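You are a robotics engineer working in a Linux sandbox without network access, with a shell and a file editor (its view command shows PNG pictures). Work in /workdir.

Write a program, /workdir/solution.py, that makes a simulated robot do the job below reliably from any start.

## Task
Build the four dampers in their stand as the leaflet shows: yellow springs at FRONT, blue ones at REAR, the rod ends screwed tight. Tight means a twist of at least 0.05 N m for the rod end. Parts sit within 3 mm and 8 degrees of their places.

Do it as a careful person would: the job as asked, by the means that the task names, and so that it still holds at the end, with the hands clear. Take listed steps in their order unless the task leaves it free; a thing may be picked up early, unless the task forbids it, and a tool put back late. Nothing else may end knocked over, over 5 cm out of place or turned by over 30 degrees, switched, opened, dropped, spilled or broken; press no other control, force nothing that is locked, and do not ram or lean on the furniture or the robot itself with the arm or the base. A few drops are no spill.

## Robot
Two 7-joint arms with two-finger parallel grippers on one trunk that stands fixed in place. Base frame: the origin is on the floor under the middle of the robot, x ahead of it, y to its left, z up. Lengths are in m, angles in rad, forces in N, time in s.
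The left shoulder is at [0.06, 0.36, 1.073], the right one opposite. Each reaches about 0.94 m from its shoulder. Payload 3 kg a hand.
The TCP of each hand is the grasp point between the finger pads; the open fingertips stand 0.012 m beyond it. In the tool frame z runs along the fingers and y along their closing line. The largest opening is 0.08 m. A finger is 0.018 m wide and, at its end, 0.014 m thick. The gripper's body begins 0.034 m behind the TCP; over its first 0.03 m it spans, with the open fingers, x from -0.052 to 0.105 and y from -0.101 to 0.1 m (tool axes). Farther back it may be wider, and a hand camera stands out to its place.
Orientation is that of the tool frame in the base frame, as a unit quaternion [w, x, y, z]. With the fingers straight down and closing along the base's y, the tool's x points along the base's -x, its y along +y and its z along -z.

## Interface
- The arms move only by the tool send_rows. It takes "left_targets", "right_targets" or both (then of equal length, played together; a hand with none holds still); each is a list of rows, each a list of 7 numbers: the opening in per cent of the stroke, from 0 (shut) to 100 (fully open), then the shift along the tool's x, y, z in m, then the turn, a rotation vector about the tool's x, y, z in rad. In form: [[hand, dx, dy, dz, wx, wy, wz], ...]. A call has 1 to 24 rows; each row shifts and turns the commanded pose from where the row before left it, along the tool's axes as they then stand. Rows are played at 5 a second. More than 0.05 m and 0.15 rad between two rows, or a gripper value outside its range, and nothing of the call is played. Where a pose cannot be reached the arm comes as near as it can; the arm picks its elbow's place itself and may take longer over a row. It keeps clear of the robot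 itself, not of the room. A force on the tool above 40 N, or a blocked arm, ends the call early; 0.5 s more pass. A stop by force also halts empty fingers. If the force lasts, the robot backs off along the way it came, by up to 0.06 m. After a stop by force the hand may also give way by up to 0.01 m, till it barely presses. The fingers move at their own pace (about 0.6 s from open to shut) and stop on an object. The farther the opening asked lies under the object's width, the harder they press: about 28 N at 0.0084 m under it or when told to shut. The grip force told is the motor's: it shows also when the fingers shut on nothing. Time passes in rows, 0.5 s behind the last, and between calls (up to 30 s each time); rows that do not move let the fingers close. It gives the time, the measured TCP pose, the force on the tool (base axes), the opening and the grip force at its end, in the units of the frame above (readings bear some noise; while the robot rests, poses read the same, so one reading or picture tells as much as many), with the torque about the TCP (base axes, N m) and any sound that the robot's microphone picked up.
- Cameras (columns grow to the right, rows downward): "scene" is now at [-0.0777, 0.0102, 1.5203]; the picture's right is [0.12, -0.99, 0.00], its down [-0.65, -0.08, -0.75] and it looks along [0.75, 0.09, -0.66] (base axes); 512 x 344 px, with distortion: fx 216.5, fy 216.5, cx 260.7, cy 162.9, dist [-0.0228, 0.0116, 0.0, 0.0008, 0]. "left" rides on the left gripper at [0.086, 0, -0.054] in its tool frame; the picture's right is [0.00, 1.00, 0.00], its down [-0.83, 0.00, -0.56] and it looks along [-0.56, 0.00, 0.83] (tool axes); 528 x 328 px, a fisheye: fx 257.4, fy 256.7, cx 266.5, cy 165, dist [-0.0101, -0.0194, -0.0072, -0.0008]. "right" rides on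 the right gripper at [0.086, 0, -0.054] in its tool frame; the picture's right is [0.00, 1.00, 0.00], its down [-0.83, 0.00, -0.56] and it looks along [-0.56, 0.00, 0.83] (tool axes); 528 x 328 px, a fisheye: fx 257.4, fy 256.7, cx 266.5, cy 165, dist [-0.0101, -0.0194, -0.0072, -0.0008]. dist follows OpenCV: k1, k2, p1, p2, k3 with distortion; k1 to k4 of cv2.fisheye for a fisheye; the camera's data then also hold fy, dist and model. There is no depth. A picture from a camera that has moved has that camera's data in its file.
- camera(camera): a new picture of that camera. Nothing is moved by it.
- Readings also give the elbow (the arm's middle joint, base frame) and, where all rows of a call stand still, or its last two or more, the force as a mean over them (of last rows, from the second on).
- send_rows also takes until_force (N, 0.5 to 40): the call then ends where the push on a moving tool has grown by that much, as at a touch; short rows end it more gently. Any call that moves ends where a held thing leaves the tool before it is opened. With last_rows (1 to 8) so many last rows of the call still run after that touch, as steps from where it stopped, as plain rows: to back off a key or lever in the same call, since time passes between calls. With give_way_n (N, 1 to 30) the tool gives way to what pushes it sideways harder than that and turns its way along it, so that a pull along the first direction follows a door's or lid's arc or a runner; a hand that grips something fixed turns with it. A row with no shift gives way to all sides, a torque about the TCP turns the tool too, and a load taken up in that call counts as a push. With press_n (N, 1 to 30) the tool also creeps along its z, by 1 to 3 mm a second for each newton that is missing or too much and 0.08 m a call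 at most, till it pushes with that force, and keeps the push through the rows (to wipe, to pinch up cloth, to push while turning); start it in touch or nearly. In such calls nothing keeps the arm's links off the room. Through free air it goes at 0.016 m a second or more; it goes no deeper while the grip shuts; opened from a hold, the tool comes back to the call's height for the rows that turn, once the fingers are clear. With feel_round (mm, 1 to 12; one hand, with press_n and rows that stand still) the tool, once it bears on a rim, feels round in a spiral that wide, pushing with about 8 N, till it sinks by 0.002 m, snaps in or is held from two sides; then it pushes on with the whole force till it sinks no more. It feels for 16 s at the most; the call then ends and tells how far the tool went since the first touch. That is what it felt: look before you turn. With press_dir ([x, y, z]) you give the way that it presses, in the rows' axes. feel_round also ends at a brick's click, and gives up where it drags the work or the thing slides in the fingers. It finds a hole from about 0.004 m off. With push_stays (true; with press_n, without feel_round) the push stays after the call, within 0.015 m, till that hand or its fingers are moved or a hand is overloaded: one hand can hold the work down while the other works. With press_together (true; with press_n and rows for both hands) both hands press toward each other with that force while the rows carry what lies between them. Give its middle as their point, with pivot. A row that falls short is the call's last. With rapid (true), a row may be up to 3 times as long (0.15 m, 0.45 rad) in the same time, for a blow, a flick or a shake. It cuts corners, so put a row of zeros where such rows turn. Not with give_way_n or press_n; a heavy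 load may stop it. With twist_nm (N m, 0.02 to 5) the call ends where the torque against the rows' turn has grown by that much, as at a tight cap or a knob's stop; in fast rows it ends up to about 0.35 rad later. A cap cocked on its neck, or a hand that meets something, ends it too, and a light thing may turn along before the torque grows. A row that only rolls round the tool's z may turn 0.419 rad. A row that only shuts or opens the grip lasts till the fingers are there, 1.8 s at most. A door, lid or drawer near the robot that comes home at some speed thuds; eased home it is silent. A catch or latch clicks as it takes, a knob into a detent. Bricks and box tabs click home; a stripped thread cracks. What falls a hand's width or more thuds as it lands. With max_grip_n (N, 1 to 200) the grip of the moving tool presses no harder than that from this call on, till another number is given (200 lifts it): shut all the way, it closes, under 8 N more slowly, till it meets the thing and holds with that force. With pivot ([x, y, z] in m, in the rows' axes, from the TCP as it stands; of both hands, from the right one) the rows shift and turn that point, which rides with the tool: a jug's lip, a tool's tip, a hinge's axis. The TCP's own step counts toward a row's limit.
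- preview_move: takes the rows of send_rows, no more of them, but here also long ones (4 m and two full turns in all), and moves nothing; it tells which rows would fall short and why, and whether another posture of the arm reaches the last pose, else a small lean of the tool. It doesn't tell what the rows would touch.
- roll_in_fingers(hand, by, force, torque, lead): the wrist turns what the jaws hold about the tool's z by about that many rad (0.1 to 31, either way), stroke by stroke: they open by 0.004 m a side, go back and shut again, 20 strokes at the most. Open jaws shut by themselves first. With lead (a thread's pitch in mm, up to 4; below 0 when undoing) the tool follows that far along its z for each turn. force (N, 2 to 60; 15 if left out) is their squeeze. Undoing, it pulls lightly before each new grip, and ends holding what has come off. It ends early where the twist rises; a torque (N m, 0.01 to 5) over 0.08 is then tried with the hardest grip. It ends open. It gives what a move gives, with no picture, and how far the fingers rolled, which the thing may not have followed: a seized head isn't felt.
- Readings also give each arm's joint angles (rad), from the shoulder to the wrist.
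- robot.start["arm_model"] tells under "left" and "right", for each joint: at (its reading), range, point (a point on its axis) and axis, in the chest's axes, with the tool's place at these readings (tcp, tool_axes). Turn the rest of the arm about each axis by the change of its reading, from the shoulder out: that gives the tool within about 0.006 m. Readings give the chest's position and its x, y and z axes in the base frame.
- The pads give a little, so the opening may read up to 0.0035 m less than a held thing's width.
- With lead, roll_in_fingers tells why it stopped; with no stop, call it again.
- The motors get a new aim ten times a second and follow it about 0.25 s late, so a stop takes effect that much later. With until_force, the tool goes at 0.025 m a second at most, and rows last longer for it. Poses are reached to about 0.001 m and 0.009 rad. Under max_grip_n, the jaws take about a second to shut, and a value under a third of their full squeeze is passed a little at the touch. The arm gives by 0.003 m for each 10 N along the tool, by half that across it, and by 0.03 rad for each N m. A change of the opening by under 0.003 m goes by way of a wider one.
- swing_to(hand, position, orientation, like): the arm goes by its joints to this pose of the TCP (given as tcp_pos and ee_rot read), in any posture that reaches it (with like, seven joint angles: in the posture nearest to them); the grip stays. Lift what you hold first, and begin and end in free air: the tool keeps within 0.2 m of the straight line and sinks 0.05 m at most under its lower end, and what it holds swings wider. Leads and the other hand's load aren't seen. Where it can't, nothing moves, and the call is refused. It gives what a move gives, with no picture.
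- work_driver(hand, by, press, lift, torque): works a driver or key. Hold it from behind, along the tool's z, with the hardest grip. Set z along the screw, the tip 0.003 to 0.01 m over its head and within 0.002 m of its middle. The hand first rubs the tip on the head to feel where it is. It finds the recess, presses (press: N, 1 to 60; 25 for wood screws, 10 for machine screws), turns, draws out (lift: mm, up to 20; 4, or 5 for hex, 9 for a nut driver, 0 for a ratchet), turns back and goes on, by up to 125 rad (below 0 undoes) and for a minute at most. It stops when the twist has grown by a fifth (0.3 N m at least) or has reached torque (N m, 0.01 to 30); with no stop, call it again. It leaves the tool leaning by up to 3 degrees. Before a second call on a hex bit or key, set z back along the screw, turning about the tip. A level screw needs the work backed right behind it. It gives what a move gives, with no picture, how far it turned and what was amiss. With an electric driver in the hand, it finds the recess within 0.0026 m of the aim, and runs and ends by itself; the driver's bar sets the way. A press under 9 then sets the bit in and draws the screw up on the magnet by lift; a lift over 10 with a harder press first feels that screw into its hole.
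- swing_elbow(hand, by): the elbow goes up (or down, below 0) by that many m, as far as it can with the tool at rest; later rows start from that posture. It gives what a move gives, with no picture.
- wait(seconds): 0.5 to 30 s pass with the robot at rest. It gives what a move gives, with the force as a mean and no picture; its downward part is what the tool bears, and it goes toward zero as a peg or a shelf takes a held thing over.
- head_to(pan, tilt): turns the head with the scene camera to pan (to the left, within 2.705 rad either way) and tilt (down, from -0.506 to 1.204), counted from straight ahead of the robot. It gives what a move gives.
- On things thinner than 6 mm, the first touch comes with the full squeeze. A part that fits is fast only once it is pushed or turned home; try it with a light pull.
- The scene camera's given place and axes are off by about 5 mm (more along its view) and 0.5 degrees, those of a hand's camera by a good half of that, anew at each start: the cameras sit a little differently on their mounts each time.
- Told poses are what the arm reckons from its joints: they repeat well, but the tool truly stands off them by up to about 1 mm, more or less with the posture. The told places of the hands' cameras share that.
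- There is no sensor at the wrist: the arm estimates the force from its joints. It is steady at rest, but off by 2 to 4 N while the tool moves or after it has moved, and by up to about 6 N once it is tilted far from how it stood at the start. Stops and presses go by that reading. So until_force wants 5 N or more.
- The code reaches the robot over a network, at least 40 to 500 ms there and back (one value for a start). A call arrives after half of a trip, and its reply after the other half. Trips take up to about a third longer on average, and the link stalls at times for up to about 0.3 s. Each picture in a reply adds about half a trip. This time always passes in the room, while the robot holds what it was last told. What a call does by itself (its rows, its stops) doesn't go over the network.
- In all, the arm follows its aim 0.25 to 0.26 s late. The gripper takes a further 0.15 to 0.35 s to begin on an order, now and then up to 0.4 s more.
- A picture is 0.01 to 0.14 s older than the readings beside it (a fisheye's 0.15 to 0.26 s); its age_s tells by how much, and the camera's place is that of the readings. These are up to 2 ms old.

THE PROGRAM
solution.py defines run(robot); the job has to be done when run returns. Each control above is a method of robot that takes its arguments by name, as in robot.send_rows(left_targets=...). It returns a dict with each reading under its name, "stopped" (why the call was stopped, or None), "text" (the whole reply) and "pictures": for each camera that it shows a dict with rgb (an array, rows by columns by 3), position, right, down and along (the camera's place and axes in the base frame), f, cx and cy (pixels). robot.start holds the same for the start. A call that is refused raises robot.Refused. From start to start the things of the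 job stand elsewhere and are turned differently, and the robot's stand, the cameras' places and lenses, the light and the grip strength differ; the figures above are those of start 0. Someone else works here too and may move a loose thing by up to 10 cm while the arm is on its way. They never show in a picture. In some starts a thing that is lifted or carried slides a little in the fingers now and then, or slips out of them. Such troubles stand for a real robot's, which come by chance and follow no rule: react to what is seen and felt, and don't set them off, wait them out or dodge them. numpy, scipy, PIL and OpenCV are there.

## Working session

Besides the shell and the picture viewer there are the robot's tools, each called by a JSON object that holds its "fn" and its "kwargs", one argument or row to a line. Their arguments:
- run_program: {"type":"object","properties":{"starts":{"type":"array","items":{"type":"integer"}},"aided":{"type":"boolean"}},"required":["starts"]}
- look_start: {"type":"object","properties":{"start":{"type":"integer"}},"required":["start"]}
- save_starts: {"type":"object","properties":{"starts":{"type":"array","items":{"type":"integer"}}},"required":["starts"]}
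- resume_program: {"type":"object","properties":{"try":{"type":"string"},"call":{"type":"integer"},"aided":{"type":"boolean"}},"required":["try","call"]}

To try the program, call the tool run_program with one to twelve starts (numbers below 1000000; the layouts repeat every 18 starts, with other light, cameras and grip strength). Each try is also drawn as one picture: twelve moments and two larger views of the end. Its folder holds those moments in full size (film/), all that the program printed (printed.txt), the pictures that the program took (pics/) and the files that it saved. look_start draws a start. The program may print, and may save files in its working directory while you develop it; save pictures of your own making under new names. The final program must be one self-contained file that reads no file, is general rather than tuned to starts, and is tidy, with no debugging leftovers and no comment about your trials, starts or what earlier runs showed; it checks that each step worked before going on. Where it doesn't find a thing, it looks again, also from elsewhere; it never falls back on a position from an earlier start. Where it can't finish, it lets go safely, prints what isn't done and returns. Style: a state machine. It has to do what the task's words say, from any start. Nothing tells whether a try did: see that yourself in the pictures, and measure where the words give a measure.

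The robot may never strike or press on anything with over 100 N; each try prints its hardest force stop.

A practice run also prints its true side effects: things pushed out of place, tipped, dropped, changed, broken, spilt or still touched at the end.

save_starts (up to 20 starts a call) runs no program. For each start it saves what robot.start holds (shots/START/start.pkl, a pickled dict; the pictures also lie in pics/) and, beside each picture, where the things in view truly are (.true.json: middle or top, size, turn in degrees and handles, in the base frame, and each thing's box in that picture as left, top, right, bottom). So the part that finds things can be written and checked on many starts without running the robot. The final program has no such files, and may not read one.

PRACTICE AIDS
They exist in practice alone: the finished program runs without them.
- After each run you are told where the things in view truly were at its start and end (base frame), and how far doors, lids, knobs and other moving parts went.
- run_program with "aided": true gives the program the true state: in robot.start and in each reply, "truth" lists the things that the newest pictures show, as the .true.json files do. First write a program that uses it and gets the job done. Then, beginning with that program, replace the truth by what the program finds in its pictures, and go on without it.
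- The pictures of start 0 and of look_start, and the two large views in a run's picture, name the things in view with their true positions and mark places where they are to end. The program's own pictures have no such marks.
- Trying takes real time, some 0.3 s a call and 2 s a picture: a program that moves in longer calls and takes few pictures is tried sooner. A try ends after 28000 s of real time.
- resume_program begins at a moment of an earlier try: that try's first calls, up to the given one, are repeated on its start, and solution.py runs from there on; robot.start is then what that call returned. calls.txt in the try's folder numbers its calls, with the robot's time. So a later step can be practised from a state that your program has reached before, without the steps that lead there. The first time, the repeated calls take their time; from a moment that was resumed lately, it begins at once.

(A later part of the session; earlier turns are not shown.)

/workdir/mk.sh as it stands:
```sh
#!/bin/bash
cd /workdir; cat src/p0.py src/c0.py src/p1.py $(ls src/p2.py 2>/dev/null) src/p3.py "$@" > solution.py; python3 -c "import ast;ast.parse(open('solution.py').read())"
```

```bash
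cd /workdir && cat src/p3.py && sed -n 298,368p src/p4.py
```

```text
# ---------------------------------------------------------------- the arms

class Trouble(Exception):
    """A step did not work."""


class Arm:
    """One arm. Rows count from the commanded pose, so that pose is tracked here as aim and axes."""

    def __init__(self, robot, hand):
        self.robot, self.hand, self.reply = robot, hand, robot.start
        self.aim, self.axes = self.pose()
        self.opening = min(self.width(), STROKE)
        self.shoulder = np.add(robot.start["chest position"], [0.06, 0.36 * SIDE[hand], 0.0])
        self.mount = np.zeros(6)
        self.misses = []  # the poses at which a pick has not succeeded

    def read(self, name):
        return self.reply[f"{self.hand}_{name}"]

    def pose(self):
        return np.array(self.read("tcp_pos")), Rotation.from_quat(np.roll(self.read("ee_rot"), -1)).as_matrix()

    def width(self):
        return self.read("gripper_width")

    def holds(self, grasp):
        return self.opening + 0.001 < self.width() < grasp.opening - 0.005 and self.read("grasp_force") > 3

    def look(self):
        return View(self.robot.camera(camera=self.hand)["pictures"][self.hand], self.mount, self.width())

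    def azimuth(self, place):
        return np.arctan2(place[1] - self.shoulder[1], place[0] - self.shoulder[0])

    def middle_yaw(self, place):
        """The tool's yaw at which the wrist is in the middle of its range."""
        return self.azimuth(place) - WRIST_MIDDLE * SIDE[self.hand]

    def slack(self, place, axes):
        """How much of the arm's length is to spare at this pose."""
        wrist = (place - self.shoulder) @ axes - [0.0, 0.0, 0.207]
        return 0.7194 - np.hypot(np.hypot(*wrist[:2]) - 0.088, wrist[2])

    def yaw_of(self, place, axes):
        """The yaw of these tool axes, counted within the wrist's range."""
        middle = self.middle_yaw(place)
        return middle + wrap(np.arctan2(-axes[0, 1] - axes[1, 0], axes[1, 1] - axes[0, 0]) - middle)

    def play(self, rows, **options):
        """Plays rows of shift and turn; tells whether they ran to their end."""
        for first in range(0, len(rows), 24):
            batch = np.round(rows[first:first + 24], 4)
            targets = [[float(100 * self.opening / STROKE), *row] for row in batch.tolist()]
            self.reply = self.robot.send_rows(**{f"{self.hand}_targets": targets}, **options)
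            if self.reply["stopped"]:
                self.aim, self.axes = self.pose()
                return False
            for row in batch:
                self.aim, self.axes = self.aim + self.axes @ row[:3], self.axes @ turn(row[3:])
        return True

    def attitude(self, place, axes):
        """Tool axes as a tilt about the base's x and y, and a yaw."""
        return turn_vector(tipped(-axes[:, 2])) + UP * self.yaw_of(place, axes)

    def turning(self, place, axes, count):
        """The tool's axes at count steps from the aim to a pose, by the way round that the wrist can take."""
        attitudes = np.linspace(self.attitude(self.aim, self.axes), self.attitude(place, axes), count + 1)
        return [turn([x, y, 0]) @ tool_axes(yaw) for x, y, yaw in attitudes]

    def push(self, place, axes=None, step=0.002, swing=0.05, **options):
        """Aims straight at a pose, whatever the hand touches; tells whether nothing stopped it."""
        axes = self.axes if axes is None else axes
        shift, spin = place - self.aim, self.attitude(place, axes) - self.attitude(self.aim, self.axes)
        count = int(max(np.linalg.norm(shift) / step, np.linalg.norm(spin) / swing)) + 1
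        way = self.turning(place, axes, count)
        rows = [np.r_[shift @ now / count, turn_vector(now.T @ then)] for now, then in zip(way, way[1:])]
        return self.play(rows + [np.zeros(6)], **options)

    def move(self, place, axes=None, step=0.035, swing=0.12, **options):
        """Goes straight to a pose through free air and checks that it got there."""
        axes = self.axes if axes is None else axes
        for _ in range(3):
            blocked = not self.push(place, axes, step, swing, **options) and "held thing" not in self.reply["stopped"]
            reached, reached_axes = self.pose()
            if np.linalg.norm(self.read("contact_force")) < 8:
                # The arm follows in small steps: only a miss beyond these is wholly an error of the tracking.
                self.aim = reached - 0.7 * np.clip(reached - self.aim, -0.0007, 0.0007)
                self.axes = reached_axes @ turn(-0.7 * np.clip(turn_vector(self.axes.T @ reached_axes), -0.006, 0.006))
            else:
                blocked = True
            if np.linalg.norm(reached - place) < 0.005 and np.linalg.norm(turn_vector(axes.T @ reached_axes)) < 0.05:
                return
            if blocked:
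                break
        raise Trouble(f"the {self.hand} hand did not get to {np.round(place, 3)}")

    def settle(self, place, axes=None, step=0.01):
        """Moves to a pose as exactly as the arm can."""
        for _ in range(3):
            self.move(place, axes, step)
            if np.abs(self.pose()[0] - place).max() < 0.0006:
                break

    def rise(self):
        if self.aim[2] < CARRY_HEIGHT - 0.005:
            self.move(np.r_[self.aim[:2], CARRY_HEIGHT], step=0.012)

    def elbow_out(self):
        return abs(self.read("joint angles")[2]) > 0.7

    def raise_elbow(self):
        """Keeps the forearm away from the room's side."""
        with suppress(self.robot.Refused):
            self.reply = self.robot.swing_elbow(hand=self.hand, by=0.2)

    def travel(self, place, axes):
        """Goes to a pose over the top of everything on the bench."""
        self.rise()
        self.move(np.r_[place[:2], max(place[2], CARRY_HEIGHT)], axes)
        if place[2] < CARRY_HEIGHT:
            self.move(place, axes, step=0.015)

    def park(self):
        """Goes aside, and puts the elbow back into its first posture."""
        place, axes = np.array([0.5, 0.45 * SIDE[self.hand], 1.0]), tool_axes(0, 0.1)
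        if np.linalg.norm(self.aim - place) < 0.01:
            return
        self.travel(place, axes)
        self.reply = self.robot.swing_to(hand=self.hand, position=place.tolist(),
                                         orientation=np.roll(Rotation.from_matrix(axes).as_quat(), 1).tolist(),
                                         like=list(self.robot.start[f"{self.hand}_joint angles"]))
        self.aim, self.axes = self.pose()

    def lower(self, place, feel_from=0.0):
        """Lowers what is held until it rests, about at this place. Tells how much higher that is."""
        for height in np.r_[np.arange(feel_from, 0, -0.0015), np.arange(-1, -6, -1) * MM]:
            free = self.push(place + UP * height, step=0.004, until_force=14)
            if not free or self.pose()[0][2] - self.aim[2] > (0.002 if height > 0 else 0.0016):
                break
        return self.pose()[0][2] - place[2]

    def roll(self, angle):
        """Turns the tool about its z; tells how far it got."""
        before, count = self.yaw_of(self.aim, self.axes), int(abs(angle) / 0.25) + 1
        self.play([[0, 0, 0, 0, 0, angle / count]] * count)
        return before - self.yaw_of(self.aim, self.axes)

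    def set_jaws(self, opening):
        self.opening = opening
        for _ in range(2):
            if self.play([np.zeros(6)] * 8):
                break

    def set_gap(self, gap):
        """Sets the jaws like a spanner. Jaws that stop short of their order would clamp at the first touch."""
        for attempt in range(8):
            self.set_jaws(gap + 0.006 + 0.001 * attempt)
            self.set_jaws(gap + 0.0003 * (attempt % 3))
            if gap - 0.0006 < self.width() < self.opening:
                break

    def twist(self):
        """The torque on an eye that prises the jaws apart."""
        width = min(self.width(), EYE_DIAGONAL)
        lever = np.sqrt(EYE_DIAGONAL ** 2 - width ** 2) + 0.2 * width
        return self.read("grasp_force") * lever if width > self.opening else 0.0


# ---------------------------------------------------------------- planning a grasp

class Grasp(namedtuple("Grasp", "cost hand part goal place axes opening")):
    """Takes a part to a goal. place and axes are the hand's pose in the part's own frame."""

    def hand_at(self, part):
        return part.foot + part.axes @ self.place, part.axes @ self.axes


def cheapest(grasps):
    return min(grasps, key=lambda grasp: grasp.cost)


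def hand_boxes(opening):
    """The hand's shape in the tool frame, as rows of x from, to; |y| from, to; z from, to."""
    half = opening / 2
    return np.array([
        [-0.022, 0.022, 0, 0.102, -0.1, -0.034], [-0.052, -0.028, 0, 0.016, -0.083, -0.043],
        [0.07, 0.105, 0, 0.022, -0.08, -0.046], [0, 0.09, 0, 0.015, -0.11, -0.065],
        [-0.05, 0.05, 0, 0.05, -0.27, -0.1], [-0.012, 0.012, half, half + 0.026, -0.034, -0.018],
        [-0.011, 0.011, half, half + 0.02, -0.018, -0.01], [-0.009, 0.009, half, half + 0.014, -0.01, 0.012]])


def hand_hull(place, axes, opening):
    """Points all over a hand at this pose."""
    shares = shifts_within((0.5, 0.5, 0.5), 1 / 6) + 0.5
    points = np.concatenate([box[::2] + shares * (box[1::2] - box[::2]) for box in hand_boxes(opening)])
    return place + np.r_[points, points * [1, -1, 1]] @ axes.T


def clearance(place, axes, opening, points):
    """The least distance, up to a centimetre, between the hand at this pose and the points or the bench."""
    boxes = hand_boxes(opening)
    up = np.array([axes[2, 0], -abs(axes[2, 1]), axes[2, 2]])
    least = place[2] + np.minimum(boxes[:, ::2] * up, boxes[:, 1::2] * up).sum(1).min() - BENCH_MIDDLE[2] + 0.003
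    local = (points - place) @ axes
    local = local[local[:, 2] < 0.022]
    local[:, 1] = np.abs(local[:, 1])
    gaps = np.maximum(boxes[:, None, ::2] - local, local - boxes[:, None, 1::2])
    distances = np.linalg.norm(np.maximum(gaps, 0), axis=-1) + np.minimum(gaps.max(-1), 0)
    return distances.min(initial=min(least, 0.01))


def pose_cost(arm, place, axes, opening, obstacles):
    """How bad a pose of the hand is."""
    slack = min(arm.slack(place, axes), arm.slack(np.r_[place[:2], CARRY_HEIGHT], axes))
    yaw, tilt = arm.yaw_of(place, axes), np.arccos(np.clip(-axes[2, 2], -1, 1))
    sideways = abs(axes[:, 2] @ heading(arm.azimuth(place) + np.pi / 2))
    if slack < 0.012 or abs(yaw - arm.middle_yaw(place)) > 2.65 - sideways:
        return np.inf
    gap = clearance(place, axes, opening, obstacles)
    misses = sum(np.linalg.norm(place - spot) < 0.006 and np.linalg.norm(axes - way) < 0.4 for spot, way in arm.misses)
    return (max(0.005 - gap, 0) * 1000 + max(0.001 - gap, 0) * 20000 + max(0.025 - slack, 0) * 100
            + 0.3 * yaw ** 2 + tilt + tilt ** 2 + 8 * sideways ** 2 + 8 * misses ** 2)


def fingertip_depth(pitch):
    return 0.012 * np.cos(pitch) + 0.009 * abs(np.sin(pitch))


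def top_grips(part, offered=False):
    """The ways to hold a part from its top, each as cost, place, axes and opening."""
    count = 36 if part.kind != "rod end" else 4 if offered else 2
    for lift, pitch, k in product((0, 0.005) if offered else (0,), np.arange(0, 0.51, 0.1), range(count)):
        place = part.at(part.spec.grip + lift + fingertip_depth(pitch) - fingertip_depth(0))
        yield 600 * lift, place, part.axes @ tool_axes(2 * np.pi * k / count, pitch), part.spec.jaws[0]


def fallen_grips(part, height, most_pitch, skew=0.0):
    """The ways to take up a fallen part at this height on its axis. Jaws that close askew turn it."""
    floor, spot = max(part.hull()[:, 2].min(), BENCH_MIDDLE[2]), part.at(height)
    usual, slim, _ = part.spec.jaws
    thickness = max(2 * radius for z, radius, half, axis, _ in part.shape
                    if axis == 2 and abs(z - height) < half + 0.01)
    yaws = part.bearing() + np.array([0, np.pi]) if part.lies() else middles(0, 2 * np.pi, 12)
    lifts = (0, 0.007) if part.length > 0.03 else (0,)
    across, along = np.cos(skew), abs(np.sin(skew))
    span = min((thickness + 0.018 * along) / across, thickness * across + part.length * along)
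    for yaw, pitch, lift in product(yaws, np.arange(-most_pitch, most_pitch + 0.01, 0.1), lifts):
        place = np.r_[spot[:2], max(spot[2], floor + 0.0015 + lift + fingertip_depth(pitch))]
        yield 400 * lift, place, tool_axes(yaw + skew, pitch), np.clip(usual + span - slim, usual, STROKE)


def skew_cost(part, skew, obstacles):
    """How bad it is if closing jaws swing a fallen part round: it must not shove a tray."""
    walls = obstacles[obstacles[:, 2] > part.hull()[:, 2].min() + 0.004, :2]
    swung = part.turned(turn(UP * (skew if abs(skew) < 1.2 else 0.0)), part.length / 2)
    before, after = (np.mean(cdist(pose.hull()[:, :2], walls).min(1) < 0.007) for pose in (part, swung))
    return 3 * abs(skew) + 500 * max(after - before, 0)


def rate_grips(arm, part, grips, obstacles):
    """The grips as grasps that have no goal yet, the best first."""
    return sorted((Grasp(cost + pose_cost(arm, place, axes, opening, obstacles), arm.hand, part, None,
                         (place - part.foot) @ part.axes, part.axes.T @ axes, opening)
                   for cost, place, axes, opening in grips), key=lambda grasp: grasp.cost)


def plan_grasp(arm, part, grips, goals, obstacles, at_part=None):
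    """The grip that leaves the hand most room at the part, where there may be other obstacles, and at a goal."""
    grasps, known = rate_grips(arm, part, grips, obstacles if at_part is None else at_part), {}
    best = grasps[0]._replace(cost=np.inf)
    for grasp, goal in product(grasps, goals):
        if grasp.cost >= min(best.cost, WORST_COST):
            break
        place, axes = grasp.hand_at(goal)
        key = tuple(np.round(np.r_[place, axes.ravel(), grasp.opening], 3))
        if key not in known:
            known[key] = pose_cost(arm, place, axes, grasp.opening, obstacles)
        best = cheapest([best, grasp._replace(cost=grasp.cost + known[key], goal=goal)])
    return best


            nudges[1:1] = [(0, 0, k * LUG_PLAY) for k in (1, -1, 2, -2)]
            nudges += [(0, 0, twist) for twist in takewhile(has_room, sweep)]
        return nudges

    def plan_to_pass(self, part):
        """Plans to take up a fallen part by its lower end and to hold its top out to the other hand."""
        obstacles, grasps, plans = self.obstacles(part), [], []
        ways = [part, part.turned(turn(UP * np.pi), part.length / 2)] if "spring" in part.kind else [part]
        for arm, way in product(self.arms.values(), ways):
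            grips = fallen_grips(way, part.spec.low_grip, 0.1 if part.kind == "rod end" else 0.4)
            grasps += rate_grips(arm, way, grips, obstacles)
        for grasp in sorted(grasps, key=lambda grasp: grasp.cost):
            if plans and grasp.cost + 8 > min(cheapest(plans).cost, WORST_COST):
                break
            pitch = np.clip(np.arctan2(-grasp.axes[2, 0], -grasp.axes[2, 2]), -np.pi / 2, np.pi / 2)
            if part.kind == "body" and grasp.axes[2, 0] > -0.975:  # the camera has to see the lug slantwise from below
                continue
            axes = tool_axes(-SIDE[grasp.hand] * np.sign(pitch) * np.pi / 2, pitch) @ grasp.axes.T
            goal = part.posed(MEETING_PLACE - axes @ grasp.place, axes)
            plans.append(grasp._replace(goal=goal, cost=grasp.cost + self.plan_to_seat(goal, grasp).cost))
        return cheapest(plans)

    def plan_to_shift(self, part):
        """Plans to lay a fallen part that is hard to get at on a clear spot, its top away from the robot."""
        obstacles, middle, plans = self.obstacles(part), part.length / 2, []
        height = BENCH_MIDDLE[2] + part.at(middle)[2] - part.hull()[:, 2].min()
        spots = np.r_[MEETING_PLACE[:2], height] + shifts_within((0.02, 0.12, 0), 0.02)
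        spot = spots[(cdist(spots, obstacles).min(1).clip(0, 0.07) + 0.1 * spots[:, 0]).argmax()]
        skews = [0, -0.3, 0.3, -0.6, 0.6, -0.9, 0.9] + [-1.57, 1.57] * (part.kind != "body")
        ways = [(0.95, skew) for skew in skews] + [(0.36, 0), (1.15, 0)] if part.lies() else [(0.95, 0)]
        for arm, (share, skew) in product(self.arms.values(), ways):
            goals = [part.turned(turn(UP * (yaw - skew - part.bearing()))) for yaw in (-0.7, 0, 0.7)]
            goals = [goal.posed(goal.foot + spot - goal.at(middle)) for goal in goals]
            plan = plan_grasp(arm, part, fallen_grips(part, share * middle, 0.7, skew), goals, obstacles)
            plans.append(plan._replace(cost=plan.cost + 4 * abs(share - 1) + skew_cost(part, skew, obstacles)))
        return cheapest(plans)

    def plan_to_straighten(self, hinge, axis, high):
        """Plans to take the step's damper by its top; it leans along this axis and has risen by so much."""
        socket = self.step[1]
        top = self.seat(self.built(socket)[:3][-1], socket)
        leaning, obstacles = top.turned(tipped(axis), hinge[2] - top.foot[2]), self.obstacles(top, socket)
        leaning = leaning.posed(leaning.at(np.clip(high, 0, 0.005)))
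        on_the_way = np.concatenate([obstacles - back * unit(axis) for back in (0, 0.01, 0.02, 0.03)])
        return cheapest(plan_grasp(arm, leaning, top_grips(leaning), [top], obstacles, on_the_way)
                        for arm in self.arms.values())

    def plan_for_stray(self, part):
        """Gives a grasp for a part outside its tray, and the state that follows the pick."""
        if part.stands():
            return self.plan_to_seat(part), self.carry_part
        direct, detour = self.plan_to_pass(part), self.plan_to_shift(part)
        if min(detour.cost + DETOUR_COST, WORST_COST) < direct.cost:
            return detour, self.lay_aside
        return direct, self.hold_out

    # ------------------------------------------------------------ states: finding things

    def find_stand(self):
        """Measures the stand with one arm, and with it the mount of that arm's camera."""
        arm = self.use("left" if "right" in self.stand else "right")
        guess = spot_stand(self.survey())
        if guess is None:
            raise Trouble("the stand is not seen")
        for _ in range(3):
            views = self.look_at_stand(guess)
            guesses = [guess + np.r_[k * SOCKET_PITCH * heading(guess[3] + np.pi / 2), 0] for k in range(-3, 4)]
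            fits = [fit_stand(views, near, STAND_AND_MOUNT) for near in guesses + list(self.stand.values())]
            stand, mount, share = max(fits, key=lambda fit: fit[2])
            if share < 0.55 or np.linalg.norm((stand - guess)[:2]) < SOCKET_PITCH / 2:
                break
```

```bash
cd /workdir && cat src/p0.py src/c0.py && ls runs | tail -8
```

```text
"""Builds four dampers in their stand: bodies, springs, cups, then rod ends screwed tight.

Lengths are in m, angles in rad, forces in N; positions are in the robot's base frame.
"""
from collections import Counter, namedtuple
from contextlib import suppress
from copy import copy
from itertools import combinations, product, takewhile

import cv2
import numpy as np
from scipy.spatial.distance import cdist
from scipy.spatial.transform import Rotation

MM = 0.001
UP = np.array([0.0, 0.0, 1.0])
HANDS = ("left", "right")
SIDE = {"left": 1.0, "right": -1.0}
OTHER = {"left": "right", "right": "left"}


def turn(vector):
    return Rotation.from_rotvec(vector).as_matrix()


def turn_vector(matrix):
    return Rotation.from_matrix(matrix).as_rotvec()


def unit(vector):
    return vector / (np.linalg.norm(vector, axis=-1, keepdims=True) + 1e-12)


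def heading(angle):
    return np.array([np.cos(angle), np.sin(angle), 0.0])


def wrap(angle, period=2 * np.pi):
    return (angle + period / 2) % period - period / 2


def tool_axes(yaw=0.0, pitch=0.0):
    """Fingers down, the camera facing along yaw; pitch tips the fingers forward."""
    return turn(UP * yaw) @ turn([0.0, -pitch, 0.0]) @ np.diag([-1.0, 1.0, -1.0])


def middles(low, high, count):
    """The middles of about count equal pieces of a range."""
    count = max(int(count), 1)
    return low + (np.arange(count) + 0.5) * (high - low) / count


def tipped(direction):
    """The shortest turn from straight up to this direction."""
    return turn(unit(np.cross(UP, direction)) * np.arccos(np.clip(unit(direction)[2], -1, 1)))


# ---------------------------------------------------------------- the robot, the bench and the parts

STROKE = 0.08
WRIST_MIDDLE = 0.785
CAMERA_PLACE = np.array([0.086, 0.0, -0.054])
CAMERA_AXES = np.array([[0.0, 1.0, 0.0], [-0.829, 0.0, -0.559], [-0.559, 0.0, 0.829]]).T

BENCH_MIDDLE = np.array([0.735, 0.035, 0.74])
BENCH_HALF = np.array([0.185, 0.52])
CARRY_HEIGHT = BENCH_MIDDLE[2] + 0.19
MEETING_PLACE = BENCH_MIDDLE + [-0.085, 0.0, 0.23]
GRID_STEP = 0.002
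TILE = 13

SOCKET_PITCH = 0.056
TRAY_PITCH = 0.044
TRAY_HEIGHT = 0.012
TRAY_RIM = np.array([0.028, 0.024, 0.0])  # how far a tray reaches round a peg
STAND_HEIGHT = 0.02
BLOCK_HALF = np.array([0.012, 0.014, 0.0065])
LUG_HALF = np.array([0.005, 0.0025, 0.001])
PLATE_HALF = np.array([0.0415, 0.1245, 0.002])
# How far a fit may change the stand's x, y, z and yaw, and the camera's place and axes.
STAND_AND_MOUNT = [0.02, 0.02, 0.0003, 0.1] + [0.003] * 3 + [0.006] * 3
STAND_ONLY = [0.002, 0.002, 0.0003, 0.005] + [0.00001] * 6

BLACK, WHITE, ORANGE, YELLOW, BLUE, METAL, WHITE_WALL = range(7)

# shape: cylinders as height of the middle, radius, half length (mm), axis (1 is y, 2 is z) and colour.
# tray, seat: the foot's height over the stand's top. entry: how far the part slides down to its seat.
# grip, low_grip: the TCP's height over the foot, for a hand that puts the part on and one that passes it on.
# jaws: open, on the part, asked for. match: the least for a find. fallen: its leans at rest after a fall.
Kind = namedtuple("Kind", "shape hand tray seat entry grip low_grip jaws match fallen")
KINDS = {
    "body": Kind([(25.2, 12.6, 2.5, 2, ORANGE), (5.5, 5.5, 3.5, 1, BLACK), (16, 10.6, 4.7, 2, BLACK),
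                  (44, 8.6, 16.5, 2, METAL), (64.3, 5.4, 3.9, 2, BLACK), (82, 1.8, 14, 2, WHITE)],
                 "left", -0.015, -0.011, 0.011, 0.066, 0.04, (0.028, 0.017, 0.009), 0.48, (1.4, 1.72)),
    "yellow spring": Kind([(26, 11.8, 25.2, 2, YELLOW)],
                          "left", -0.008, 0.018, 0.068, 0.041, 0.014, (0.034, 0.0235, 0.018), 0.55, (1.57, 0)),
    "blue spring": Kind([(26, 11.8, 25.2, 2, BLUE)],
                        "left", -0.008, 0.018, 0.068, 0.041, 0.014, (0.034, 0.0235, 0.018), 0.55, (1.57, 0)),
    "cup": Kind([(6.8, 12.5, 3.05, 2, WHITE), (11, 5.8, 1.5, 2, WHITE)],
                "right", -0.008, 0.066, 0.02, 0.016, 0.003, (0.034, 0.025, 0.019), 0.76, (0, 1.57, 3.14)),
    "rod end": Kind([(6.7, 4.4, 6.7, 2, BLACK), (18.9, 6.1, 3.05, 1, BLACK)],
                    "right", -0.008, 0.083, 0.003, 0.016, -0.002, (0.022, 0.0088, 0.0), 0.62, (1.6, 0)),
}
# Between the fingers a cup's top lies in shadow; its wall stands out.
HELD_CUP = [(6.7, 12.5, 2.8, 2, WHITE_WALL)]

# The leaflet's stages, each a list of steps. Sockets count from FRONT, the stand's end on the robot's left.
STAGES = [[("body", socket) for socket in (3, 2, 1, 0)],
          [("yellow spring", 1), ("yellow spring", 0), ("blue spring", 3), ("blue spring", 2)],
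          [("cup", socket) for socket in range(4)],
          [("rod end", socket) for socket in range(4)],
          [("tightening", socket) for socket in (3, 2, 1, 0)],
          [("inspection", socket) for socket in range(4)]]
STEPS = sum(STAGES, [])
DAMPERS = [[kind for kind in KINDS if (kind, socket) in STEPS] for socket in range(4)]
# Where a part that catches is tried, in mm toward the camera and to its side.
NUDGES = [(0.6, 0), (1.8, 0), (-0.6, 0), (0.6, 1.2), (0.6, -1.2), (2.9, 0), (-1.7, 0), (1.8, 1), (1.8, -1)]
LUG_PLAY = 0.14  # how far a body's lug may be turned and still go into its socket
PATIENCE = 10  # setbacks at one step
WORST_COST, DETOUR_COST = 100, 30  # of a grasp

THREAD_LEAD = 0.0007 / (2 * np.pi)
THREAD_TRAVEL = 0.004
EYE_DIAGONAL = 0.0145
RUNNING_GAP, TIGHTENING_GAP = 0.0112, 0.0087
SNUG, TIGHT = 0.028, 0.075  # N m


062_start122
062_start123
063_start119
064_start119
065_start112
066_start112
067_start112
068_start112
```

```bash
cd /workdir && ./mk.sh src/p4.py && awk 'length>120' solution.py | wc -l && (python3 -m pyflakes solution.py 2>/dev/null || true) && cp solution.py tmp/final_069.py && rm -rf tmp/src_069 && cp -r src tmp/src_069 && wc -l solution.py && grep -n "open(\|pickle\|imwrite\|truth" solution.py
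```

```text
0
1570 solution.py
```

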